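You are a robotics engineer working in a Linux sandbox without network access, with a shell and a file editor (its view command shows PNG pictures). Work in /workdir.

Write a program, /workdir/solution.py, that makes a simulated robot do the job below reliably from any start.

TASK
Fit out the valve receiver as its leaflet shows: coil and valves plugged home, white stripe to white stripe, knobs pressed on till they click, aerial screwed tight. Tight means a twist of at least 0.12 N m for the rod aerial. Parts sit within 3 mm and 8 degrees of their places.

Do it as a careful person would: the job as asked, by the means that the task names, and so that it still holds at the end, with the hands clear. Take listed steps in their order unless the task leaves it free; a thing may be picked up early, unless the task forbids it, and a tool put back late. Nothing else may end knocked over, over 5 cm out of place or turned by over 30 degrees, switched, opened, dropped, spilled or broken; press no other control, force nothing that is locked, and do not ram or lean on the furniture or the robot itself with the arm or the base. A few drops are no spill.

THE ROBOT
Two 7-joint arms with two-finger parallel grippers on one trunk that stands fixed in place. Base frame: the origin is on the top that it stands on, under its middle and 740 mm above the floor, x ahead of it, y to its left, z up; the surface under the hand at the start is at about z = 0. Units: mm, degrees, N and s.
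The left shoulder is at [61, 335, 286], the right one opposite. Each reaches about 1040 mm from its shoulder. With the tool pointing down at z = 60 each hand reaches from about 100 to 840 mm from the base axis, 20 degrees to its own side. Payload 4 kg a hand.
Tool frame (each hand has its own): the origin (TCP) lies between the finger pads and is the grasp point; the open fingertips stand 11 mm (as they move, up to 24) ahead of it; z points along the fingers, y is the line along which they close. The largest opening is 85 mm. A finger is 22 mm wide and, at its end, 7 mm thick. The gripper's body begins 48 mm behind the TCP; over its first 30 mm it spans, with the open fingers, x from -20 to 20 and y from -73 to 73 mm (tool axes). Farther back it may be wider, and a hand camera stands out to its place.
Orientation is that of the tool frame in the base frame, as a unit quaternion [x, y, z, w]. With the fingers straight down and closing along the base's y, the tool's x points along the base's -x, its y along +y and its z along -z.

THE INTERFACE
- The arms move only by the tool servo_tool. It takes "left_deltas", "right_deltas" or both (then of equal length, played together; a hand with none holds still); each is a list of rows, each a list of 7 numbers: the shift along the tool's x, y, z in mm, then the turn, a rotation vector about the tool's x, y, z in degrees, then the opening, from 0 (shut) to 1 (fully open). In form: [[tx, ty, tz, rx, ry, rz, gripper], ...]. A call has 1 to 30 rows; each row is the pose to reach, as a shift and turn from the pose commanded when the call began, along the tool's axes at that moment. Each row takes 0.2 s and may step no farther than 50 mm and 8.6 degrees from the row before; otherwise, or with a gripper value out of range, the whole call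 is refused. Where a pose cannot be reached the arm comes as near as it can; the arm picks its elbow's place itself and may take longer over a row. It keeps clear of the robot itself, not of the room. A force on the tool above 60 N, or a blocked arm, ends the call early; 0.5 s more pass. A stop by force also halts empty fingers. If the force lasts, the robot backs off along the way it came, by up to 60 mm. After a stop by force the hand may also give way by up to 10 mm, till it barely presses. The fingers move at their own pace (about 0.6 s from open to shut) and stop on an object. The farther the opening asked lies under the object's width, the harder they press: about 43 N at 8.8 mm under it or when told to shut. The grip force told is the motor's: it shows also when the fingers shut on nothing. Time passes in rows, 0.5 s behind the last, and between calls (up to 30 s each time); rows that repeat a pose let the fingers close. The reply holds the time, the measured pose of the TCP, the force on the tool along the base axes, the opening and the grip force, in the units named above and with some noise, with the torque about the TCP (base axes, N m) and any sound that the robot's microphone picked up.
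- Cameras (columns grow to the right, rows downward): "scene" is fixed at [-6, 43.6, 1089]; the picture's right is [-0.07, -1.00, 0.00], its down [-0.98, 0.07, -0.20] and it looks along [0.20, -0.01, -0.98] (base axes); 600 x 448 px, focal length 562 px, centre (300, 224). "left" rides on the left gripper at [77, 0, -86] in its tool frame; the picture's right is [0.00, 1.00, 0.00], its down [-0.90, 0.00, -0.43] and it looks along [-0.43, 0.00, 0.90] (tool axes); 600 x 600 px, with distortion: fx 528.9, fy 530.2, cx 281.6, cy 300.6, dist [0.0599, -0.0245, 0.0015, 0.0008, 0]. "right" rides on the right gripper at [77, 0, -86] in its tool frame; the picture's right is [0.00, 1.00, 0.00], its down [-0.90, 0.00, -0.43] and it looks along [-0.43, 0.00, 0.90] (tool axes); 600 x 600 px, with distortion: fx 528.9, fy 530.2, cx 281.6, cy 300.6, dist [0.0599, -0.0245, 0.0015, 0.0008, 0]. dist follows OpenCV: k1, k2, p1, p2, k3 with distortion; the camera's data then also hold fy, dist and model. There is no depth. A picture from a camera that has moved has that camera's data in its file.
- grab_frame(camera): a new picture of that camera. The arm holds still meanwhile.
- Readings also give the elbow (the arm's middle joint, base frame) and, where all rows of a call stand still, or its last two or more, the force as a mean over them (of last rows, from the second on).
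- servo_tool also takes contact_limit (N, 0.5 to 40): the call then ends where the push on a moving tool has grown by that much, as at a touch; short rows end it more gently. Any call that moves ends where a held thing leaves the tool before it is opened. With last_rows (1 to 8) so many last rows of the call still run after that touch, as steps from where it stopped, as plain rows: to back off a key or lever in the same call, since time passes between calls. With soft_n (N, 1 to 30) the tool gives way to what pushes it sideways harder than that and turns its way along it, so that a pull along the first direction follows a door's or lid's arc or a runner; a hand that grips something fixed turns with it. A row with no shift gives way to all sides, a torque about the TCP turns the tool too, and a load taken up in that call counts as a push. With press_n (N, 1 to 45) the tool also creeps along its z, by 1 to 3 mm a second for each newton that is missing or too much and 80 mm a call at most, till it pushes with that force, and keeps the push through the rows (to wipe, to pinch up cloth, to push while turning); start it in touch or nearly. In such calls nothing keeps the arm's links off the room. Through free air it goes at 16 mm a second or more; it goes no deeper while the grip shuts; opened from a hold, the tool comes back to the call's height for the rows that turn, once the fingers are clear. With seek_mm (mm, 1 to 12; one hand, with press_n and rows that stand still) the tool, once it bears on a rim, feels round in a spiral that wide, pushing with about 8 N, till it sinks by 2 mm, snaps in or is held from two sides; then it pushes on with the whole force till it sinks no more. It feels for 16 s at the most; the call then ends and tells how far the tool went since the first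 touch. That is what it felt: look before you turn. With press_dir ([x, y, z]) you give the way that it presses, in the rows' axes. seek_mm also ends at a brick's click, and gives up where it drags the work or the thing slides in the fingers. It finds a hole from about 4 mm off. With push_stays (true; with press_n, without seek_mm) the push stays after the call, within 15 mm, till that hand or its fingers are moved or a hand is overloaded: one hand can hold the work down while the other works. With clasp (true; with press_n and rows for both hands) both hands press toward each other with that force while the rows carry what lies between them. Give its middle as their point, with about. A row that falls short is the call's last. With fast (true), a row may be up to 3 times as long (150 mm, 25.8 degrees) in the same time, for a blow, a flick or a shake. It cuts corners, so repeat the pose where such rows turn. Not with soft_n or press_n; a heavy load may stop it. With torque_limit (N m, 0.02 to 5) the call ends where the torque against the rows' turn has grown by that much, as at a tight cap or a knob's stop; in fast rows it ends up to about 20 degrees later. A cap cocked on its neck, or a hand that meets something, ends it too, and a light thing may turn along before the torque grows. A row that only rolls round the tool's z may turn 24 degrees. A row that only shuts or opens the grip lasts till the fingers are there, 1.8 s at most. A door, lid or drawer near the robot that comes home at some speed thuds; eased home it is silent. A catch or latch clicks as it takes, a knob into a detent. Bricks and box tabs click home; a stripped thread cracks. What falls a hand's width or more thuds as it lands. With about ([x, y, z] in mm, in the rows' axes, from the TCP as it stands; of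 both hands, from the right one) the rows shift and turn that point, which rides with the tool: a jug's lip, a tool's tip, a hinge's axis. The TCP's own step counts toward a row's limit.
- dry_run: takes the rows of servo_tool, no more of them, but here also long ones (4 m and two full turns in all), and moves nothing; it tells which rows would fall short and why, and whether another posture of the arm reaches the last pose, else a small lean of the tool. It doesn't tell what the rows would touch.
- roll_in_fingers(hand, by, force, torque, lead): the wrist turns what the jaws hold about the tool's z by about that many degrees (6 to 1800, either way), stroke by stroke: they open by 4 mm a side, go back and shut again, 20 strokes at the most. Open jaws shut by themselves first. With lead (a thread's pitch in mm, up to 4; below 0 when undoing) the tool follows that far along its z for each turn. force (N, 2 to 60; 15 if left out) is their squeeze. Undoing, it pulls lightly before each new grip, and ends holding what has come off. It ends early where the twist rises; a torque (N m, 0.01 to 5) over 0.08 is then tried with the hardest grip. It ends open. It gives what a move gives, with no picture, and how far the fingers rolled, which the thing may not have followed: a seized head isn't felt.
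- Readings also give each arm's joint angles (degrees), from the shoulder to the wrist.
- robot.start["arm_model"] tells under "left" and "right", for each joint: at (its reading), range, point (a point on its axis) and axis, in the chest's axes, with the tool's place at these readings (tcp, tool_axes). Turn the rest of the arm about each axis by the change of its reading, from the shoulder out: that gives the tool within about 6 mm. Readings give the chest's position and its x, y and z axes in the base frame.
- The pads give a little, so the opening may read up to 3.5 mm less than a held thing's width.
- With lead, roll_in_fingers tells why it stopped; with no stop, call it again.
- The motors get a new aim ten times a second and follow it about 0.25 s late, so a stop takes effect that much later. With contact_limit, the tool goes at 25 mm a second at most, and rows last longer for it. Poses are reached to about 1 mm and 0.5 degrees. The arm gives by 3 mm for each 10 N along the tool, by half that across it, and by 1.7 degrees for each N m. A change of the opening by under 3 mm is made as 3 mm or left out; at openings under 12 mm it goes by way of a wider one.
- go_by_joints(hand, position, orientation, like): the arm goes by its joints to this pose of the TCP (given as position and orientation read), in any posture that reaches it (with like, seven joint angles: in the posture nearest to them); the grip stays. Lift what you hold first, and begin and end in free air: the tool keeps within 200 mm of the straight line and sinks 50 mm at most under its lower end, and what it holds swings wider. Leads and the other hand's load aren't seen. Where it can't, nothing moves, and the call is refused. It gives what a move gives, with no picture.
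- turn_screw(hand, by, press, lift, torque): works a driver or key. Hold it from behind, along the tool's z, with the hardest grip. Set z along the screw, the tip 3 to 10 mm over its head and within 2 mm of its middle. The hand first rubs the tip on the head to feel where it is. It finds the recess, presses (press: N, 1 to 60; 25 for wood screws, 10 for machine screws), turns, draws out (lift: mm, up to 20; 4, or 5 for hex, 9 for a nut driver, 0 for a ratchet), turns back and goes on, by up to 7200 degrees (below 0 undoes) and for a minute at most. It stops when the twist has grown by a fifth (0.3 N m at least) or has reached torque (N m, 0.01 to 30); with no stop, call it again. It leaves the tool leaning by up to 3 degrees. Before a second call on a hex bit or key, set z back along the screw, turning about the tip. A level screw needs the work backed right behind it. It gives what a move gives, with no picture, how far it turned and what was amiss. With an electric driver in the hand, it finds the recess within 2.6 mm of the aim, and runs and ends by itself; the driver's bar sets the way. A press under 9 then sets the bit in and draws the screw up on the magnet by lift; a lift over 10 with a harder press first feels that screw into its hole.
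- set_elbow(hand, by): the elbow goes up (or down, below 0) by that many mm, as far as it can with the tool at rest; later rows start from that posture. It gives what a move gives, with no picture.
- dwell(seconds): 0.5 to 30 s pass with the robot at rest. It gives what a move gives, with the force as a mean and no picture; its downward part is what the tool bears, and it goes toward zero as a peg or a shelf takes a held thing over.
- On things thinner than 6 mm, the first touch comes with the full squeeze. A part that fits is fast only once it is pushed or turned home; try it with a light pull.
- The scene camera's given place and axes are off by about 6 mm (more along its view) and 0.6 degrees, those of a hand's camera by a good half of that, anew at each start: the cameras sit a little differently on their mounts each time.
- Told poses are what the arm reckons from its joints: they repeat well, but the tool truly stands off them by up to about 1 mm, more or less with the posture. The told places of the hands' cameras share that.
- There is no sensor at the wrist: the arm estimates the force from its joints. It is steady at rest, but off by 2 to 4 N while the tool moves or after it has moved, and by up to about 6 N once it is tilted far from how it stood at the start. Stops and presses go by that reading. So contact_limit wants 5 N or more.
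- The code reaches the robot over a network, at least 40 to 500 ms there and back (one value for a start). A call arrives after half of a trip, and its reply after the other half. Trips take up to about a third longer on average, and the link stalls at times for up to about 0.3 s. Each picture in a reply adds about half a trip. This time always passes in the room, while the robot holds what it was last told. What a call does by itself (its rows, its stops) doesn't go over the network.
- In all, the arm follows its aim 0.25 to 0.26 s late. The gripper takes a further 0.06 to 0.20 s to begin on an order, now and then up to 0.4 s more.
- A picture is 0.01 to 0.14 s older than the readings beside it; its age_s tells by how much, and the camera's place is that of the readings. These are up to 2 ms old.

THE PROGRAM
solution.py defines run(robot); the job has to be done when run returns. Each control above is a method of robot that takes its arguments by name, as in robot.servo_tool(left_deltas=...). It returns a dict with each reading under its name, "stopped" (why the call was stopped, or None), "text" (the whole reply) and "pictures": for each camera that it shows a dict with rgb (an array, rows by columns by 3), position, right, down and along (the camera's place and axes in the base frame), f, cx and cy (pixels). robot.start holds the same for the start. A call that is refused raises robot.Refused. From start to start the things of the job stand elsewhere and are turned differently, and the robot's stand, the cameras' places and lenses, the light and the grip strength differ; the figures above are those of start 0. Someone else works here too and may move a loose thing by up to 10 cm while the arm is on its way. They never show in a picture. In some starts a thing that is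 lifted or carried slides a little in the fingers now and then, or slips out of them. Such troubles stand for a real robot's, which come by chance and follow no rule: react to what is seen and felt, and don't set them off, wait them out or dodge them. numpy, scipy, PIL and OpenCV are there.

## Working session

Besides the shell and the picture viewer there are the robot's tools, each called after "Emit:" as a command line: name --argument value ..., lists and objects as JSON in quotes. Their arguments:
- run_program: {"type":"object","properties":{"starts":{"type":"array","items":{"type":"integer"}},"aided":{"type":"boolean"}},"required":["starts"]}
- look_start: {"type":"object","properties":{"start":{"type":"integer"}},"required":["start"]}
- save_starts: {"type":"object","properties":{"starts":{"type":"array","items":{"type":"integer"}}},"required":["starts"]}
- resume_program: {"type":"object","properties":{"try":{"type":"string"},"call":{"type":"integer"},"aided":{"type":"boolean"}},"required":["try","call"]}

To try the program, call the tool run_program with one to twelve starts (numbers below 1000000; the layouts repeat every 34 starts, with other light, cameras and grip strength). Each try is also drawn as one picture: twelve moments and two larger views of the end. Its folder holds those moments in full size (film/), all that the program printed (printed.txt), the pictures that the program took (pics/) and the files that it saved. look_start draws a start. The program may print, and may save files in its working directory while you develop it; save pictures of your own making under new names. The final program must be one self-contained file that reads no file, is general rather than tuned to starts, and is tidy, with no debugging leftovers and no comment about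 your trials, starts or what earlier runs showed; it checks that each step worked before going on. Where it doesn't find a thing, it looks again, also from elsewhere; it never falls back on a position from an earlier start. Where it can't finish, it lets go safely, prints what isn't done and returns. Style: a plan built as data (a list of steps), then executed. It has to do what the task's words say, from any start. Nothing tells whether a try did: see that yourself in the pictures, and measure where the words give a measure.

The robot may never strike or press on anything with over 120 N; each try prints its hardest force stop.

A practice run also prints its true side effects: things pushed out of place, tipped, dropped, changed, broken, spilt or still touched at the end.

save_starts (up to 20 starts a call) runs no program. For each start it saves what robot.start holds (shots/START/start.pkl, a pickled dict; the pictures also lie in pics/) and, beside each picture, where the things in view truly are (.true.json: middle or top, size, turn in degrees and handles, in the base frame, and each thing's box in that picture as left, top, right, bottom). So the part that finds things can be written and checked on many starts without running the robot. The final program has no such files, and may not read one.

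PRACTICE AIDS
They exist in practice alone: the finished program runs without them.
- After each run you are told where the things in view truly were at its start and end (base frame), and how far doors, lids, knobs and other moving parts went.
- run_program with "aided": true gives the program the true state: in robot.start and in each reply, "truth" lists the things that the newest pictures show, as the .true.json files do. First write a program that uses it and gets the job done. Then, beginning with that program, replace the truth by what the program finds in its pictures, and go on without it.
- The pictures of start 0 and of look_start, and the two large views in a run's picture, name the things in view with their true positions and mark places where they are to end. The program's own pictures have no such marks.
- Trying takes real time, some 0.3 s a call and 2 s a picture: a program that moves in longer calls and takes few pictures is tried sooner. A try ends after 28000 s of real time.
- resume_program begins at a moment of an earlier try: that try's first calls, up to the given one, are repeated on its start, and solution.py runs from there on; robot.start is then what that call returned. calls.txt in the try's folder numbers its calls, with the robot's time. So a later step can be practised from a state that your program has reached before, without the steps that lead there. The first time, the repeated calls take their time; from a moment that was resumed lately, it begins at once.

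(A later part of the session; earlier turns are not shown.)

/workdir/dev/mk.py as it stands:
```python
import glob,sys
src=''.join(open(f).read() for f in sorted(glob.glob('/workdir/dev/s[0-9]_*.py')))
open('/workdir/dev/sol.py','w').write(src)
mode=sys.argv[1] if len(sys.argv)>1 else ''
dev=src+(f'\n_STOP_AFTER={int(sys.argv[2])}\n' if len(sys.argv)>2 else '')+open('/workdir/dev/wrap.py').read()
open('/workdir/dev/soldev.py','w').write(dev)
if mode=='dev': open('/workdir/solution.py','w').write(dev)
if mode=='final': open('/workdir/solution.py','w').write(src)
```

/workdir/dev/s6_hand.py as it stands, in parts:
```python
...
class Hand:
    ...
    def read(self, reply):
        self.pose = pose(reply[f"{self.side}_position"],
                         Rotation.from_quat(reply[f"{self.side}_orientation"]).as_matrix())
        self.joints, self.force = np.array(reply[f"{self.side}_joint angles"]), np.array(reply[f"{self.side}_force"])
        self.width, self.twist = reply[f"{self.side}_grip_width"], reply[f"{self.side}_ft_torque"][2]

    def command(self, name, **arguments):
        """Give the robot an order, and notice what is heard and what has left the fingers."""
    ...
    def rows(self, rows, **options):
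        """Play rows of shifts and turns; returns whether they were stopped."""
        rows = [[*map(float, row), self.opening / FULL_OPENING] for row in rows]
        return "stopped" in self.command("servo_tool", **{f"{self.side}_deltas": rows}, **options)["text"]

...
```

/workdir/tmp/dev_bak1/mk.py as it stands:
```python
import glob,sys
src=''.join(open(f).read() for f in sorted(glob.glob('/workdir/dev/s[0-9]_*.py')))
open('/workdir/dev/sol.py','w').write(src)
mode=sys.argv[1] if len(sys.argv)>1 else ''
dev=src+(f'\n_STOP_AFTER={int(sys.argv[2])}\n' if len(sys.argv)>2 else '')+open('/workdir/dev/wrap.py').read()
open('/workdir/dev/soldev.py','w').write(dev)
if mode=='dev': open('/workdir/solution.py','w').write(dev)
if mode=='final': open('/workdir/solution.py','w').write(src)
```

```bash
        found = scene.fit_cabinet(scene.cabinet, views + self.overview, slack, (3, 0.4), (2, 1, 0.5, 0.3))
        if found.support >= OUTLINE_SEEN:
            scene.cabinet = found.pose
            self.remount(found.mounts, [])

    def remount(self, mounts, views):
        """Correct the cameras' places on the hands, and the views that were taken with them."""
        for side, mount in mounts.items():
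            getattr(self, side).mount = getattr(self, side).mount @ mount
        self.overview, views = ([view.at(view.pose @ mounts.get(view.camera, np.eye(4))) for view in group]
                                for group in (self.overview, views))
        return views

    def find_parts(self):
        self.scene.find_board(self.overview)
        missing = [part for part in SEARCH_ORDER if not self.scene.find(part, self.overview)]
        if missing:
            views = self.look_over_table(20)
            for part in missing:
                self.scene.find(part, views)

    def find_again(self, part):
        scene = self.scene
        for lean in (0, 20, -10):
            views = self.look_over_table(lean)
            if not scene.confirm_cabinet(views):
                scene.find_cabinet(views)
            for other in SEARCH_ORDER:
                if other not in scene.seated and not (other in scene.loose and scene.confirm(other, views)):
                    scene.loose.pop(other, None)
                    scene.find(other, views, (BOARD_TOP, CABINET_TOP + PANEL) if other is part else (BOARD_TOP,))
            if part in scene.loose:
                return
        raise Trouble(f"the {part.name} is not to be seen")

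    def look_twice(self, hand, place, onward=()):
        """Pictures from beside a pose and from the pose itself, so that depth can be told."""
        hand.other.park()
        sides = [pose(80 * unit(way * place[:3, axis] * (1, 1, 0))) @ place for axis in (1, 0) for way in (1, -1)]
        sides = [side for side in sides if clearance(placed(hand.body(), side), hand.surroundings()) > 15
                 and hand.posture([side, place], hand.beyond_own_arm()) is not None]
        views = []
        for stop, then in [(side, [place]) for side in sides[:1]] + [(place, onward)]:
            hand.travel(stop, then)
            views.append(hand.look())
        return views

    # Getting hold of a part

    def holder(self, part):
        return next((hand for hand in self.hands if hand.part is part), None)

    def fitters(self, part):
        """The hands that reach the part's place."""
        tools = np.array([pointing_down(apply(self.scene.seat(part), (part.crown + rise) * UP))
                          for rise in (15, 25 + LINE_UP)])
        return [hand for hand in self.hands if hand.arm.reaches(tools).all()] or self.hands

    def choose_grasp(self, part, before=None):
        """A grasp from which the part can go on to its place, or else one to move it into the open with."""
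        pickers = [hand if upright(self.scene.loose[part]) else hand.other for hand in self.fitters(part)]
        direct = best_grasp(self.scene, part, pickers, False, self.failed_grasps, before)
        if direct and direct.cost < 45:
            return direct
        other = best_grasp(self.scene, part, self.hands, True, self.failed_grasps, before)
        if direct and not (other and other.cost < direct.cost - 20):
            return direct
        if other is None:
            self.failed_grasps.clear()
            del self.scene.loose[part]
            raise Trouble(f"there is no room to take hold of the {part.name}")
        return other

    def see_closely(self, part, views):
        """Bring what is in sight up to date, and make sure of the part."""
        scene = self.scene
        if scene.gone_from(part, views[-1]):
            del views[:-1]
        scene.refresh(views)
        if not scene.confirm(part, views) and not scene.find(part, views):
            del scene.loose[part]
            raise Trouble(f"the {part.name} is not where it was")

    def close_in(self, part):
        """Bring a hand to just above the part, looking on the way; returns the grasp."""
        grasp = self.choose_grasp(part)

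        def stands(views):
            """Plan the grasp afresh; tells whether it has stayed much the same."""
            nonlocal grasp
            self.see_closely(part, views)
            before, grasp = grasp, self.choose_grasp(part, grasp)
            return grasp.hand is before.hand and max(apart(before.tool, grasp.tool)) < 30

        for _ in range(5):
            hand = grasp.hand
            views = self.look_twice(hand, grasp.hover(), [grasp.above(), grasp.tool])
            if stands(views):
                hand.set_jaws(grasp.opening)
                hand.settle(grasp.hover())
                hand.settle(grasp.above())
                if stands(views + [hand.look()]):
                    return grasp
                hand.withdraw(0)
        raise Trouble(f"the {part.name} keeps turning up elsewhere")

    def pick_up(self, part):
        if part not in self.scene.loose:
            self.find_again(part)
        grasp = self.close_in(part)
        hand = grasp.hand
        self.failed_grasps.append(grasp)
        hand.set_jaws(grasp.opening)
        hand.settle(grasp.above())
        if hand.touch_down(grasp.tool, force=8) > 3:
            raise Trouble(f"something is in the way of the fingers at the {part.name}")
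        hand.grip(part, self.scene.loose[part], grasp.width)
        self.failed_grasps.clear()
        del self.scene.loose[part]
        hand.slide(shift(z=25) @ hand.aim, 8)
        hand.withdraw(0)

    def put_down(self, hand):
        part = hand.part
        hand.other.park()
        tool = spot_for(hand)
        hand.travel(hand.raised(tool), [tool])
        hand.settle(shift(z=35) @ tool)
        hand.touch_down(shift(z=-8) @ tool, 2.0, 5.0)
        self.scene.loose[part] = hand.pose @ hand.hold
        hand.release(20)
        hand.withdraw()

    def check_hold(self, hand, views, loose=(0.0, 0.0)):
        """Bring the part's pose in the hand up to date from views taken at the hand's present pose."""
        part, views = hand.part, [view.at(inverse(hand.pose) @ view.pose) for view in views]
        pads = shift(z=fingertip(hand.width) - 11)
        best = None
        for slid, swung in [(0, 0), (0, 12), (0, -12), (8, 0), (-8, 0), (0, 25), (0, -25), (16, 0), (-16, 0)]:
            guess = pads @ turn(y=swung) @ inverse(pads) @ hand.hold @ shift(z=slid)
            found = fit(part, guess, views, (2, 2, 3, 3, 3, 0), loose)
            if best is None or found.support > best.support + 0.03:
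                best = found
        if best.support < 0.25:
            raise Trouble(f"the {part.name} does not show in the {hand.side} hand")
        hand.hold = best.pose
        return best.support

    def hand_over(self, giver):
        """The other hand takes the part by its crown."""
        taker, part = giver.other, giver.part
        self.check_hold(giver, [giver.look()])
        solids = self.scene.solids() + MAST
        meeting = next((place for place in meetings(giver)
                        if giver.posture([place], solids) is not None and taking(giver, place)), None)
        if meeting is None:
            return self.put_down(giver)
        taker.park()
        giver.travel(meeting)
        grasp = taking(giver, meeting)
        taker.set_jaws(grasp.opening)
        taker.travel(grasp.tool @ shift(z=part.crown - part.length - 25), [grasp.tool])
        self.check_hold(giver, [giver.look(), taker.look()], (0.7, 0.1))
        grasp = taking(giver, giver.pose)
        if grasp is None or apart(taker.pose, grasp.tool)[1] > 40:
            raise Trouble(f"the {part.name} has shifted in the {giver.side} hand")
        taker.settle(grasp.tool @ shift(z=part.crown - part.length - 10))
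        if taker.touch_down(grasp.tool, force=8) > 3:
            raise Trouble(f"something is in the way of the fingers at the {part.name}")
        taker.grip(part, giver.pose @ giver.hold, grasp.width)
        giver.release(30)
        giver.slide(giver.aim @ shift(z=-50))

    def fetch(self, part):
        """Get the part into a hand that holds it from above and reaches its place; returns that hand."""
        for _ in range(8):
            hand = self.holder(part)
            if hand is None:
                self.pick_up(part)
            elif hand.holds_from_above() and hand in self.fitters(part):
                return hand
            elif not hand.holds_from_above() and hand.held_at() < part.waist + 8 and hand.other in self.fitters(part):
                self.hand_over(hand)
            else:
                self.put_down(hand)
        raise Trouble(f"the {part.name} cannot be taken by its top")

    def glimpse(self, hand, view, guess):
        """The fit of the held part in a view of the hand's own camera."""
        return fit(hand.part, guess, [view.at(inverse(hand.pose) @ view.pose)], (2, 2, 2, 2, 2, 0))

    def inspect(self, hand):
        """Show the held part to the other camera from all sides, to find its foot and, on a valve, its stripe.

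        Returns how the part shows meanwhile in the hand's own camera.
        """
        part, viewer, views = hand.part, hand.other, []
        show = frame(STAGE, (0, hand.sign, 1), (-1, 0, 0))
        shows = [show @ turn(z=spin) @ turn(y=180) @ shift(z=-hand.hold[2, 3]) for spin in (-120, 0, 120)]
        if hand.joints[6] > 0:
            shows.reverse()
        if np.linalg.norm(hand.pose[:3, 3] - STAGE) > 150:
            viewer.park()
            hand.travel(shows[0])
        viewer.set_jaws(FULL_OPENING)
        viewer.travel(frame(apply(show, (0, 0, -5)), (0, hand.sign, -1), -show[:3, 2]) @ shift(z=-62))
        for place in shows:
            hand.travel(place)
            view = viewer.look()
            views.append(view.at(inverse(hand.pose) @ view.pose))
        found = max((fit(part, hand.hold @ shift(z=slid), views, (2, 2, 4, 3, 3, 0), (1.5, 0.3))
                     for slid in (0, -6, 6, -12)), key=lambda found: found.support)
        if found.support < 0.4:
            self.check_hold(hand, [hand.look(), viewer.look()], (0.7, 0.1))
            raise Trouble(f"the {part.name} has shifted in the {hand.side} hand")
        if part.kind == "valve":
            azimuth = stripe_azimuth(found.pose, found.views)
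            if azimuth is None:
                raise Trouble(f"the stripe of the {part.name} does not show")
            found = fit(dataclasses.replace(part, keyed=True), found.pose @ turn(z=azimuth + 90), found.views,
                        (1, 1, 1, 1, 1, 3), (1.0, 0.2), (1.0, 0.6, 0.35))
        hand.hold = found.pose
        return self.glimpse(hand, hand.look(), hand.hold)

    # Putting a part in its place

    def check_slip(self, hand, view, before):
        """Make sure that the part still sits in the fingers as it did at its inspection."""
        now = self.glimpse(hand, view, before.pose)
        points = hand.part.balls[:, :3]
        old, new = (now.views[0].sees(apply(place, points))[0] for place in (before.pose, now.pose))
        drift = np.median(np.linalg.norm(new - old, axis=1))
        if (drift > 5 or now.support < 0.5 * before.support) and self.doubts[hand.part] < 2:
            self.doubts[hand.part] += 1
            raise Trouble(f"the {hand.part.name} has shifted in the {hand.side} hand")
        return drift, now.support, before.support

    def line_up(self, hand):
        """Bring the held part to just above its place; returns the tool's pose with the part at home."""
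        part, scene, views = hand.part, self.scene, []
        glimpse = None if part.kind == "knob" else self.inspect(hand)
        hand.other.park()
        yaws = [0] if part.kind == "valve" else range(0, 360, 10)
        tools = [scene.seat(part) @ turn(z=yaw) @ inverse(hand.hold) for yaw in yaws]
        turned = inverse(scene.seat(part)) @ roomiest(hand, tools, hand.width + 12, part, LINE_UP) @ hand.hold

        def tool(rise):
            return scene.seat(part) @ shift(z=rise) @ turned @ inverse(hand.hold)

        hand.travel(tool(LINE_UP), [tool(0)])
        for rise in (LINE_UP, 40):
            hand.settle(tool(rise))
            view, before = hand.look(), scene.cabinet
            if glimpse:
                self.check_slip(hand, view, glimpse)
            else:
                self.check_hold(hand, [view])
            views.append(view.behind(moved(part.solids, hand.pose @ hand.hold)))
            if not scene.confirm_cabinet(views) or apart(before, scene.cabinet)[0] > 8:
                hand.withdraw(0)
                self.find_receiver()
                raise Trouble("the cabinet is not where it was")
        hand.settle(tool(24))
        return tool(0)

    def standing_proud(self, hand):
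        return (inverse(self.scene.seat(hand.part)) @ hand.pose @ hand.hold)[2, 3]

    def let_go(self, hand):
        self.scene.seated.append(hand.part)
        hand.release()
        hand.slide(shift(z=30) @ hand.aim, 10)

    def push_home(self, part):
        """Plug in a valve or press on a knob."""
        hand = self.fetch(part)
        home = self.line_up(hand)
        down, hand.snapped = -self.scene.cabinet[:3, 2], False
        hand.touch_down(home, 2.0)
        hand.push(down, 14, self.standing_proud(hand) + 2)
        if not hand.snapped and self.standing_proud(hand) > ENTERED[part.kind]:
            hand.feel_for_hole(down)
        if not hand.snapped and self.standing_proud(hand) > ENTERED[part.kind]:
            hand.slide(shift(z=30) @ hand.aim, 8)
            raise Trouble(f"the {part.name} does not go into its place")
        hand.push(down, 40, self.standing_proud(hand) + 2)
        self.let_go(hand)
        if not hand.snapped:
            self.press_down(hand, part)
        hand.withdraw(0)

    def press_down(self, hand, part):
        """Press a part that stands in its place home with the shut fingertips."""
        down, hand.snapped = -self.scene.cabinet[:3, 2], False
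        self.scene.seated.remove(part)
        self.scene.loose[part] = self.scene.seat(part) @ shift(z=3)
        tool = upright_over(hand, part, part.length, 0)
        hand.withdraw(0)
        hand.set_jaws(0)
        hand.travel(shift(z=50) @ tool, [tool])
        hand.settle(shift(z=20) @ tool)
        hand.touch_down(shift(z=-3) @ tool, 2.0)
        hand.push(down, 52, 10)
        proud = (tool - hand.pose)[:3, 3] @ down
        hand.slide(shift(z=30) @ hand.aim, 10)
        if not hand.snapped and abs(proud) > 1.8:
            raise Trouble(f"the {part.name} does not go home")
        del self.scene.loose[part]
        self.scene.seated.append(part)
        return proud

    def set_on_stud(self, part):
        hand = self.fetch(part)
        hand.touch_down(self.line_up(hand), 1.5, 5.0)
        if not 2.5 < self.standing_proud(hand) < 9:
            hand.slide(shift(z=30) @ hand.aim, 8)
            raise Trouble(f"the {part.name} does not sit on its stud")
        self.scene.seated.append(part)
        hand.release(18)
        return hand

    def screw_on(self, part):
        if part in self.scene.seated:
            hand = min(self.fitters(part), key=lambda hand: apart(hand.pose, self.scene.seat(part))[0])
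        else:
            hand = self.set_on_stud(part)
        grip = upright_over(hand, part, part.crown, 7)
        hand.withdraw(0)
        hand.other.park()
        hand.set_jaws(25)
        hand.travel(shift(z=60) @ grip, [grip])
        try:
            self.run_down(hand, part, grip)
            self.tighten(hand, part, grip)
        finally:
            hand.set_jaws(25)
        hand.withdraw(0)

    def run_down(self, hand, part, grip):
        """Roll the aerial down its thread, turn by turn, till it stiffens."""
        for turns in range(10):
            hand.settle(shift(z=max(0, 5 - turns)) @ grip, 15)
            reply = hand.command("roll_in_fingers", hand=hand.side, by=360, force=30, torque=0.17, lead=1.0)
            hand.opening = hand.width
            if "on nothing" in reply["text"]:
                self.scene.seated.remove(part)
                raise Trouble(f"the {part.name} is not on its stud")
            if turns >= 3 and (reply["strokes"] > 5 or "stopped" in reply["text"]):
                return

    def tighten(self, hand, part, grip):
        """Turn the aerial on with the full grip till the fingers slip, and measure the twist that it takes."""
        twists = []
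        for _ in range(24):
            hand.set_jaws(17)
            hand.settle(grip @ turn(z=-20))
            hand.set_jaws(0)
            if hand.width < 3:
                self.scene.seated.remove(part)
                raise Trouble(f"the {part.name} is not on its stud")
            hand.slide(grip @ turn(z=20))
            held = hand.twist
            hand.set_jaws(17)
            twists.append(held - hand.twist)
            if len(twists) >= 6 and np.median(twists[-6:]) >= TIGHT + 0.01:
                print(f"The {part.name} takes a twist of {np.median(twists[-6:]):.2f} N m.")
                return
        raise Trouble(f"the {part.name} is not tight")

    def clear_hands(self):
        for hand in self.hands:
            hand.withdraw()
        for hand in self.hands:
            hand.park()

    def recover(self, afresh):
        """Take the hands out of harm's way; to begin afresh, they put down what they hold."""
        for hand in sorted(self.hands, key=lambda hand: hand.part is not None):
            hand.withdraw(0 if hand.part else 60)
        for hand in self.hands:
            if hand.part and afresh:
                self.put_down(hand)


PLAN = [
    ("find the receiver", Job.find_receiver),
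    ("calibrate the cameras", Job.calibrate),
    ("find the parts", Job.find_parts),
    ("plug in the green coil", Job.push_home, COIL),
    ("plug in the red valve", Job.push_home, RED),
    ("plug in the gold valve", Job.push_home, GOLD),
    ("plug in the silver valve", Job.push_home, SILVER),
    ("plug in the clear valve", Job.push_home, CLEAR),
    ("press on the cream knob", Job.push_home, CREAM_KNOB),
    ("press on the orange knob", Job.push_home, ORANGE_KNOB),
    ("screw on the aerial", Job.screw_on, AERIAL),
    ("take the hands clear", Job.clear_hands),
]
TRIES = 8


def attempt(job, action, *arguments):
    """Try a step till it has worked; returns whether it has."""
    for tries in range(1, TRIES + 1):
        try:
            action(job, *arguments)
            return True
        except Trouble as trouble:
            print(f"Trouble: {trouble}.")
            with contextlib.suppress(Trouble):
                job.recover(afresh=tries % 4 == 0)
    return False


def run(robot):
    job = Job(robot)
    for done, (_, action, *arguments) in enumerate(PLAN):
        if not attempt(job, action, *arguments):
            with contextlib.suppress(Trouble):
                job.clear_hands()
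            print("Not done: " + "; ".join(name for name, *_ in PLAN[done:]) + ".")
            return
    print("The receiver is fitted out.")
E
sed -i 's/^import contextlib$/import collections\nimport contextlib/' dev/s1_core.py
python - <<'E'
p='/workdir/dev/wrap.py'; s=open(p).read()
s=s.replace("start_thread run_down tighten check_seats press_down'","set_on_stud run_down tighten check_seats press_down look_twice'")
s=s.replace("lambda r, J, h, *a: f'{_fit0.last.support:.2f} {h.hold","lambda r, J, h, *a: f'{r:.2f} {h.hold")
s=s.replace("_sa0 = stripe_azimuth","_trace(Job, 'check_slip', lambda r, *a: np.round(np.array(r) * (1, 100, 100), 1))\n_trace(Job, 'press_down', lambda r, *a: f'proud {r:.1f}')\n_trace(Job, 'inspect', lambda r, J, h: f'{h.hold[:3, 3]} {np.round(h.hold[:3, 2] * 100, 1)}')\n_sa0 = stripe_azimuth")
s=s.replace("'w', r[h + '_grip_width'],","'w', r[h + '_grip_width'], r[h + '_gripper_force'], 'tz', r[h + '_ft_torque'][2],")
s=s.replace("""    setattr(cls, name, g)""","""    g.__name__ = name; setattr(cls, name, g)""")
s=s.replace("getattr(Job, a.__name__ if a.__name__ != 'g' else '')","getattr(Job, a.__name__)")
s=s.replace("[l[:170] for l","[l[:110] for l").replace(", *extra, r.get('stopped') or '')",", *extra)")
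open(p,'w').write(s)
E
python dev/mk.py dev && python -m pyflakes dev/sol.py 2>&1 | head; python -c "
import sys; sys.path.insert(0,'dev'); import soldev; print('ok')"; grep -n "^def posture\|def posture" dev/sol.py; python - <<'E'
import pickle
r=pickle.load(open('/workdir/runs/018_start4/rec.pkl','rb'))
print([ (i,c[2]['stopped']) for i,c in enumerate(r['calls']) if not isinstance(c[2],str) and c[2].get('stopped')][:3])
print(r['calls'][63][2]['text'][-500:])
E
```

```text
python3.13: No module named pyflakes
ok
241:    def posture(self, goal, swivel=0.0):
914:    def posture(self, goals, solids):
[(62, "stopped in row 7 (left hand): the force on the tool changed by as much as was asked; the commanded pose now lies on the row's line, as far along as the tool got"), (63, 'stopped in row 6 (left hand): it sank and bears again, or is held from two sides; the commanded pose is now the measured one'), (132, "stopped in row 7 (right hand): the force on the tool changed by as much as was asked; the commanded pose now lies on the row's line, as far along as the tool got")]
t_grip_width: 85.1
right_gripper_force: 0.1
right_joint angles: [-29.8, -5.1, 5.1, 107.1, 0.4, 77.8, -0.1]
right_elbow: [25.0, -315.9, 705.1]
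left joints allow a turn about the tool's z of: [280.0, -190.0]
the left tool went since the first touch: [0.1, 0.0, -8.2]
chest position: [0.2, -0.0, 285.6]
chest axes: [[1.0, 0.0, 0.0], [0.0, 1.0, 0.0], [0.0, 0.0, 1.0]]
heard: snap
stopped in row 6 (left hand): it sank and bears again, or is held from two sides; the commanded pose is now the measured one
```

```bash
cd /workdir && python - <<'E'
p='dev/s6_hand.py'; s=open(p).read()
s=s.replace('''return "stopped" in self.command("servo_tool", **{f"{self.side}_deltas": rows}, **options)["text"]''','''return bool(self.command("servo_tool", **{f"{self.side}_deltas": rows}, **options)["stopped"])''')
open(p,'w').write(s)
E
python dev/mk.py dev
```

```text
(no output)
```

Emit:
run_program --starts '[4,2,3,5]'

```text
start 4: the program ran to its end; ended at 1243 s after 511 calls; force stops 0; side effects: none; picture: runs/019_start4/film.png
truly, at the start (base frame, mm): receiver cabinet middle [328.0, -68.0, 49.0], turned -93.0 degrees; green coil middle [442.0, -110.0, 25.0], turned 3.0 degrees; red valve middle [206.0, 26.0, 24.0], turned -160.0 degrees; gold valve middle [230.0, -374.0, 24.0], turned 89.0 degrees; silver valve middle [455.0, 211.0, 26.0], turned 45.0 degrees; clear valve middle [331.0, 300.0, 26.0], turned 28.0 degrees; small cream knob middle [416.0, 266.0, 19.0], turned -67.0 degrees; large orange knob middle [393.0, -395.0, 19.0], turned 22.0 degrees; rod aerial middle [224.0, -307.0, 88.0], turned 87.0 degrees; valve receiver leaflet middle [639.0, -85.0, 133.0], turned -87.0 degrees; beige work board middle [318.0, -68.0, 17.0], turned -93.0 degrees
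truly, at the end (base frame, mm): receiver cabinet middle [328.0, -68.0, 49.0], turned -94.0 degrees; green coil middle [370.0, 53.0, 119.0], turned -94.0 degrees; red valve middle [366.0, -9.0, 124.0], turned -94.0 degrees; gold valve middle [362.0, -71.0, 124.0], turned -94.0 degrees; silver valve middle [358.0, -132.0, 129.0], turned -94.0 degrees; clear valve middle [354.0, -194.0, 133.0], turned -94.0 degrees; small cream knob middle [298.0, 34.0, 86.0], turned 100.0 degrees; large orange knob middle [290.0, -96.0, 86.0], turned -12.0 degrees; rod aerial middle [280.0, -190.0, 142.0], turned 122.0 degrees; folded yellow t-shirt middle [117.0, -705.0, 31.0], turned -89.0 degrees; folded yellow t-shirt middle [120.0, -701.0, 10.0], turned -91.0 degrees
[355] Trouble: the gold valve has shifted in the right hand.
[366] Trouble: the gold valve has shifted in the right hand.
[1237] The rod aerial takes a twist of 0.14 N m.
[1243] The receiver is fitted out.
cpu 54 t 1243

start 2: the program ran to its end; ended at 590 s after 175 calls; force stops 0; side effects: none; picture: runs/019_start2/film.png
truly, at the start (base frame, mm): receiver cabinet middle [273.0, -54.0, 46.0], turned 3.0 degrees; green coil middle [315.0, -384.0, 25.0], turned -85.0 degrees; red valve middle [230.0, 121.0, 24.0], turned 60.0 degrees; gold valve middle [386.0, -424.0, 24.0], turned -170.0 degrees; silver valve middle [397.0, 268.0, 26.0], turned 112.0 degrees; clear valve middle [500.0, 91.0, 27.0], turned -61.0 degrees; small cream knob middle [295.0, 232.0, 19.0], turned -56.0 degrees; large orange knob middle [506.0, -361.0, 19.0], turned -128.0 degrees; rod aerial middle [281.0, -331.0, 88.0], turned 90.0 degrees; valve receiver leaflet middle [637.0, -100.0, 133.0], turned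 -90.0 degrees; beige work board middle [361.0, -86.0, 17.0], turned -90.0 degrees
truly, at the end (base frame, mm): receiver cabinet middle [273.0, -54.0, 46.0], turned 3.0 degrees; green coil middle [361.0, -206.0, 52.0], turned 128.0 degrees; red valve middle [230.0, 121.0, 24.0], turned 60.0 degrees; gold valve middle [386.0, -424.0, 24.0], turned -170.0 degrees; silver valve middle [397.0, 268.0, 26.0], turned 112.0 degrees; clear valve middle [500.0, 91.0, 27.0], turned -61.0 degrees; small cream knob middle [295.0, 232.0, 19.0], turned -56.0 degrees; large orange knob middle [506.0, -361.0, 19.0], turned -128.0 degrees; rod aerial middle [281.0, -331.0, 88.0], turned 90.0 degrees; folded yellow t-shirt middle [117.0, -705.0, 31.0], turned -89.0 degrees; folded yellow t-shirt middle [120.0, -701.0, 10.0], turned -91.0 degrees
[178] Trouble: the stripe of the green coil does not show.
[210] Trouble: the stripe of the green coil does not show.
[242] Trouble: the stripe of the green coil does not show.
[273] Trouble: the stripe of the green coil does not show.
[311] Trouble: the green coil is not where it was.
[399] Trouble: the green coil is not to be seen.
[488] Trouble: the green coil is not to be seen.
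[578] Trouble: the green coil is not to be seen.
[589] Not done: plug in the green coil; plug in the red valve; plug in the gold valve; plug in the silver valve; plug in the clear valve; press on the cream knob; press on the orange knob; screw on the aerial; take the hands clear.
cpu 81 t 589

start 3: the program ran to its end; ended at 888 s after 309 calls; force stops 0; side effects: none; picture: runs/019_start3/film.png
truly, at the start (base frame, mm): receiver cabinet middle [266.0, 64.0, 46.0], turned 13.0 degrees; green coil middle [507.0, -241.0, 25.0], turned -22.0 degrees; red valve middle [193.0, 272.0, 24.0], turned -23.0 degrees; gold valve middle [445.0, -314.0, 24.0], turned -114.0 degrees; silver valve middle [484.0, 96.0, 26.0], turned 109.0 degrees; clear valve middle [447.0, 356.0, 28.0], turned 70.0 degrees; small cream knob middle [371.0, 315.0, 19.0], turned -166.0 degrees; large orange knob middle [474.0, -94.0, 19.0], turned -168.0 degrees; rod aerial middle [281.0, -231.0, 88.0], turned 90.0 degrees; beige work board middle [361.0, 14.0, 17.0], turned -90.0 degrees; valve receiver leaflet middle [647.0, 27.0, 133.0], turned -90.0 degrees
truly, at the end (base frame, mm): receiver cabinet middle [266.0, 64.0, 46.0], turned 14.0 degrees; green coil middle [136.0, 68.0, 114.0], turned 14.0 degrees; red valve middle [193.0, 272.0, 24.0], turned -23.0 degrees; gold valve middle [445.0, -314.0, 24.0], turned -114.0 degrees; silver valve middle [484.0, 96.0, 26.0], turned 109.0 degrees; clear valve middle [447.0, 356.0, 28.0], turned 70.0 degrees; small cream knob middle [371.0, 315.0, 19.0], turned -166.0 degrees; large orange knob middle [474.0, -94.0, 19.0], turned -168.0 degrees; rod aerial middle [281.0, -231.0, 88.0], turned 90.0 degrees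; folded yellow t-shirt middle [117.0, -605.0, 31.0], turned -89.0 degrees; folded yellow t-shirt middle [120.0, -601.0, 10.0], turned -91.0 degrees
[294] Trouble: the right arm finds no free way.
[377] Trouble: the right arm finds no free way.
[460] Trouble: the right arm finds no free way.
[544] Trouble: the right arm finds no free way.
[627] Trouble: the right arm finds no free way.
[710] Trouble: the right arm finds no free way.
[793] Trouble: the right arm finds no free way.
[877] Trouble: the right arm finds no free way.
[888] Not done: plug in the red valve; plug in the gold valve; plug in the silver valve; plug in the clear valve; press on the cream knob; press on the orange knob; screw on the aerial; take the hands clear.
cpu 37 t 888

start 5: the program ran to its end; ended at 1124 s after 430 calls; force stops 0; side effects: none; picture: runs/019_start5/film.png
truly, at the start (base frame, mm): receiver cabinet middle [234.0, -64.0, 49.0], turned -95.0 degrees; green coil middle [250.0, -344.0, 25.0], turned -103.0 degrees; red valve middle [193.0, 283.0, 24.0], turned 125.0 degrees; gold valve middle [434.0, -314.0, 24.0], turned 129.0 degrees; silver valve middle [435.0, 20.0, 26.0], turned -97.0 degrees; clear valve middle [376.0, 286.0, 28.0], turned 73.0 degrees; small cream knob middle [277.0, 281.0, 19.0], turned 132.0 degrees; large orange knob middle [341.0, -349.0, 19.0], turned 49.0 degrees; rod aerial middle [231.0, -281.0, 88.0], turned 90.0 degrees; valve receiver leaflet middle [599.0, -45.0, 133.0], turned -90.0 degrees; beige work board middle [311.0, -36.0, 17.0], turned -90.0 degrees
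truly, at the end (base frame, mm): receiver cabinet middle [234.0, -64.0, 49.0], turned -96.0 degrees; green coil middle [279.0, 56.0, 119.0], turned -96.0 degrees; red valve middle [273.0, -6.0, 124.0], turned -96.0 degrees; gold valve middle [267.0, -67.0, 124.0], turned -96.0 degrees; silver valve middle [261.0, -129.0, 129.0], turned -96.0 degrees; clear valve middle [255.0, -190.0, 133.0], turned -96.0 degrees; small cream knob middle [207.0, 39.0, 86.0], turned -174.0 degrees; large orange knob middle [195.0, -90.0, 86.0], turned -47.0 degrees; rod aerial middle [182.0, -183.0, 142.0], turned 173.0 degrees; folded yellow t-shirt middle [67.0, -655.0, 31.0], turned -89.0 degrees; folded yellow t-shirt middle [70.0, -651.0, 10.0], turned -91.0 degrees
[1117] The rod aerial takes a twist of 0.20 N m.
[1124] The receiver is fitted out.
cpu 50 t 1124
```

```bash
cd /workdir && grep -v "#[0-9]* pic" runs/019_start2/log.txt | sed -n '30,100p' | cut -c1-190; grep -n "put_down" -A14 runs/019_start2/log.txt | cut -c1-190 | head -50
```

```text
  85.7   > pick_up green coil
  85.7     > close_in green coil
  85.7       choose_grasp green coil right cost 17 w 29/49 at [ 336.1 -390.9   43. ] lean 24 on part [-17.7   7.9  11. ]
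  85.7       > look_twice right
 110.7         #25 go_by r [ 342.9 -495.   245.1] J [-42  20   2 100 -15  80  52] F [-0.2  0.2  0.5] w 85.3 0.0 tz 0.02 
 112.4         #27 go_by r [ 339.  -414.1  245.7] J [-36  13  -1 109 -17  76  45] F [ 0.4 -2.1  0.4] w 85.3 0.1 tz -0.09 
 112.4       confirm green coil True 0.44 [ 345.7 -383.5   25. ] [-100   -5    3]
 112.4       confirm rod aerial True 0.50 [ 282.1 -331.4   26.1] [  0   0 100]
 112.4       confirm gold valve True 0.57 [ 379.9 -389.2   25.2] [ 18 -98   0]
 112.4       confirm green coil True 0.44 [ 345.8 -383.5   25. ] [-100   -5    3]
 112.4       choose_grasp green coil right cost 17 w 29/49 at [ 335.7 -391.9   43.1] lean 24 on part [-17.7   7.9  11. ]
 115.2       #29 servo r [ 339.4 -414.8  245.5] J [-36  14  -1 108 -18  76  45] F [ 0.4 -2.1  0.2] w 49.1 0.1 tz -0.08 
 116.4       #30 servo r [ 338.8 -416.   245.2] J [-36  13  -1 109 -18  75  45] F [ 0.7 -0.7  1.2] w 49.1 0.1 tz 0.01 
 118.4       #31 servo r [ 338.6 -416.2   97.8] J [-37  29  -2 121 -22  49  55] F [0.9 0.9 0.8] w 49.1 0.1 tz 0.05 
 118.4       confirm green coil True 0.44 [ 346.6 -384.5   27.8] [-100   -4    1]
 118.4       confirm rod aerial True 0.50 [ 282.1 -331.6   26.5] [  0   0 100]
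 118.4       confirm gold valve True 0.52 [ 379.8 -389.6   26.3] [ 18 -98   0]
 118.4       confirm green coil True 0.44 [ 346.7 -384.6   28. ] [-100   -4    1]
 118.4       choose_grasp green coil right cost 15 w 29/49 at [ 336.1 -391.6   43.1] lean 24 on part [-15.    6.7  11. ]
 121.5     #33 servo r [ 337.2 -416.    98.1] J [-38  29  -2 122 -23  48  57] F [0.8 0.  2.7] w 49.1 0.1 tz 0.09 
 124.8     #34 servo r [ 335.7 -391.4   43. ] J [-37  36  -5 127 -28  36  61] F [1.6 0.4 2.4] w 49.1 0.1 tz 0.04 {'contact_limit': 8}
 126.2     #35 servo r [ 335.8 -391.4   43.2] J [-37  36  -5 127 -28  36  61] F [1.6 0.9 2.8] w 29.6 41.7 tz 0.03 
 127.9     #36 servo r [ 336.2 -391.6   68.4] J [-36  32  -4 126 -27  40  58] F [ 0.6 -0.4 -1.1] w 29.6 42.2 tz -0.1 
 130.0     #37 servo r [ 336.3 -391.1  253.5] J [-35  10  -1 112 -20  74  44] F [ 0.2 -0.2  0.6] w 29.6 42.1 tz -0.05 
 130.0   > hand_over right
 130.0     check_hold right 0.71 [10.8  0.5 16.8] [-100.     0.1   -0.8]
 137.7     #39 go_by r [350.2 -12.1 287. ] J [ 15   8  -4 120 -58  51 -71] F [ 2.6 -2.4  0.5] w 29.6 41.8 tz 0.31 
 138.9     #40 servo l [349.  334.9 330.2] J [ -1  -3   0 105   0  78   0] F [-0.7 -0.4  1.6] w 56.5 0.1 tz -0.01 
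 142.3     #41 go_by l [350.2  77.2 353. ] J [  3   1  -4 114 -49  68  20] F [2.1 0.5 3.6] w 56.5 0.0 tz -0.06 
 142.3     check_hold right 0.59 [ 9.7 -0.1 18.8] [-99.9  -0.2   4.9]
 144.8     #44 servo l [350.4  73.1 337.8] J [  2   3  -3 118 -54  66  27] F [1.9 2.1 4.4] w 56.5 0.1 tz 0.05 
 148.1     #45 servo l [350.4  31.6 300.2] J [  7   8  -7 121 -59  56  29] F [ 1.5 -0.1  5.6] w 56.5 0.1 tz 0.08 {'contact_limit': 8}
 149.4     #46 servo l [350.8  32.2 300.1] J [  7   7  -7 121 -59  56  29] F [3.  1.9 4.3] w 33.6 40.8 tz -0.21 
 150.6     #47 servo r [350.7 -11.9 286.3] J [ 15   9  -4 120 -58  51 -71] F [ 0.3 -1.6  0.8] w 59.6 0.0 tz 0.09 
 151.9     #48 servo r [350.6 -47.2 322. ] J [ 11   4  -1 118 -52  60 -74] F [ 0.  -0.7  0.5] w 59.6 0.0 tz 0.1 
 151.9   > line_up left
 151.9     > inspect left
 153.2       #49 servo r [350.6 -47.1 321.8] J [ 11   4  -1 117 -52  60 -74] F [ 0.1 -0.8  0.5] w 85.3 0.0 tz 0.1 
 154.4       #50 servo r [350.2 -47.4 315.1] J [ 11   5  -1 118 -53  59 -73] F [ 0.7 -0.9  3.3] w 85.3 0.0 tz 0.06 
 162.6       #51 go_by l [350.1  35.4 311. ] J [  12    5   -3  119  -54   57 -103] F [1.9 0.5 3.2] w 33.6 40.5 tz 0.0 
 170.5       #53 go_by l [350.6  36.  310.9] J [ 15   5   0 119 -54  58  17] F [1.1 1.  3.9] w 33.6 41.2 tz -0.01 
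 178.4       #55 go_by l [350.1  36.  310.7] J [ 10   5  -4 119 -54  57 137] F [0.3 0.8 3.2] w 33.6 41.2 tz 0.15 
 178.4       stripe None 0.32 [-0.5 -0.4 58.1] [  -1.     1.5 -100. ] [-1.1 -1.2  1.   0.1  0.1 -0.4]
 178.4       TROUBLE the stripe of the green coil does not show
 178.4 PRINT Trouble: the stripe of the green coil does not show.
 178.4 > recover 
 178.4 > push_home green coil
 178.4   > line_up left
 178.4     > inspect left
 186.7       #57 go_by l [349.7  36.  310.4] J [ 13   5  -2 119 -54  57  17] F [ 0.3 -0.7  2.7] w 33.6 40.6 tz 0.05 
 194.2       #58 go_by l [350.2  36.1 310.9] J [  16    5    2  119  -55   58 -102] F [ 2.1 -0.5  4.2] w 33.6 40.5 tz -0.09 
 202.1       #60 go_by l [350.3  36.1 311. ] J [ 12   5  -3 118 -54  57  17] F [3.1 0.7 3.1] w 33.6 41.1 tz -0.15 
 210.0       #62 go_by l [349.6  35.9 310.7] J [ 14   5  -1 119 -54  57 136] F [ 1.1 -0.4  4.7] w 33.6 41.3 tz -0.04 
 210.0       stripe None 0.29 [-0.3  0.  57.6] [  -1.8   -1.1 -100. ] [-0.8 -0.6 -0.4 -0.1 -0.  -0.2]
 210.0       TROUBLE the stripe of the green coil does not show
 210.0 PRINT Trouble: the stripe of the green coil does not show.
 210.0 > recover 
 210.0 > push_home green coil
 210.0   > line_up left
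 210.0     > inspect left
 218.4       #64 go_by l [350.1  36.1 310.1] J [ 16   5   2 119 -55  57  17] F [2.  1.5 2.9] w 33.6 41.2 tz -0.02 
 225.9       #65 go_by l [349.7  35.8 311. ] J [  18    5    4  119  -55   58 -102] F [ 1.9 -0.3  2.8] w 33.6 41.0 tz 0.05 
 233.8       #67 go_by l [350.4  35.6 310.3] J [ 15   5   0 119 -54  57  17] F [ 3.9 -0.3  4.5] w 33.6 41.0 tz -0.29 
 241.7       #69 go_by l [350.2  36.2 310.3] J [ 10   5  -4 119 -54  57 137] F [2.6 0.6 4.5] w 33.6 41.4 tz -0.13 
 241.7       stripe None 0.29 [ 0.1 -0.5 58. ] [  -0.8    1.8 -100. ] [-0.9 -1.   0.7  0.   0.1 -0.3]
 241.7       TROUBLE the stripe of the green coil does not show
 241.7 PRINT Trouble: the stripe of the green coil does not show.
 241.7 > recover 
 241.7 > push_home green coil
 241.7   > line_up left
 241.7     > inspect left
137: 273.4   > put_down left
138- 278.6     #78 go_by r [ 351.1 -505.5  330.6] J [-28   4   3  98   0  78   0] F [ 0.9  2.  -1.3] w 85.3 0.1 tz -0.13 
139- 285.5     #79 go_by l [ 361.1 -205.3  282.9] J [61 46  1 42  0 92 60] F [ 1.8  2.2 -0.3] w 33.6 40.7 tz 0.01 
140- 287.6     #80 servo l [ 360.9 -205.8  106.1] J [60 52 -1 63  1 65 59] F [-0.1  0.8  1.2] w 33.6 41.2 tz -0.06 
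141- 292.3     #81 servo l [ 361.  -205.9   72.1] J [60 54 -1 65  1 61 59] F [0.1 1.1 5.5] w 33.6 41.1 tz -0.03 {'contact_limit': 5.0} stopped in row 20 (left hand): the force on the tool ch
142- 293.4     #82 servo l [ 361.  -205.9   72. ] J [60 54 -1 65  1 61 59] F [0.1 1.  4.9] w 54.0 0.1 tz -0.02 
143- 294.7     #83 servo l [ 360.7 -206.   132.1] J [60 50 -1 61  1 69 58] F [-0.3 -0.3  1.1] w 54.0 0.1 tz -0.03 
144- 296.5     #84 servo l [ 360.6 -205.7  240.8] J [60 46 -2 49  2 85 58] F [0.4 1.  1.8] w 54.0 0.1 tz -0.04 
145- 296.5 > push_home green coil
146- 296.5   > pick_up green coil
147- 296.5     > close_in green coil
148- 296.5       choose_grasp green coil right cost 10 w 32/52 at [ 361.2 -205.6   71.6] lean 0 on part [ 0.  -0.  50.2]
149- 296.5       > look_twice right
150- 300.9         #85 go_by l [350.6 334.5 330.1] J [  1  -2   2 105   0  78   0] F [1.6 0.7 3.5] w 54.0 0.1 tz 0.03 
151- 309.2         #86 go_by r [ 360.9 -125.7  244.6] J [ 32  12  -2 106   1  63 145] F [ 0.9 -0.8  0.3] w 85.3 0.1 tz -0.06 
```

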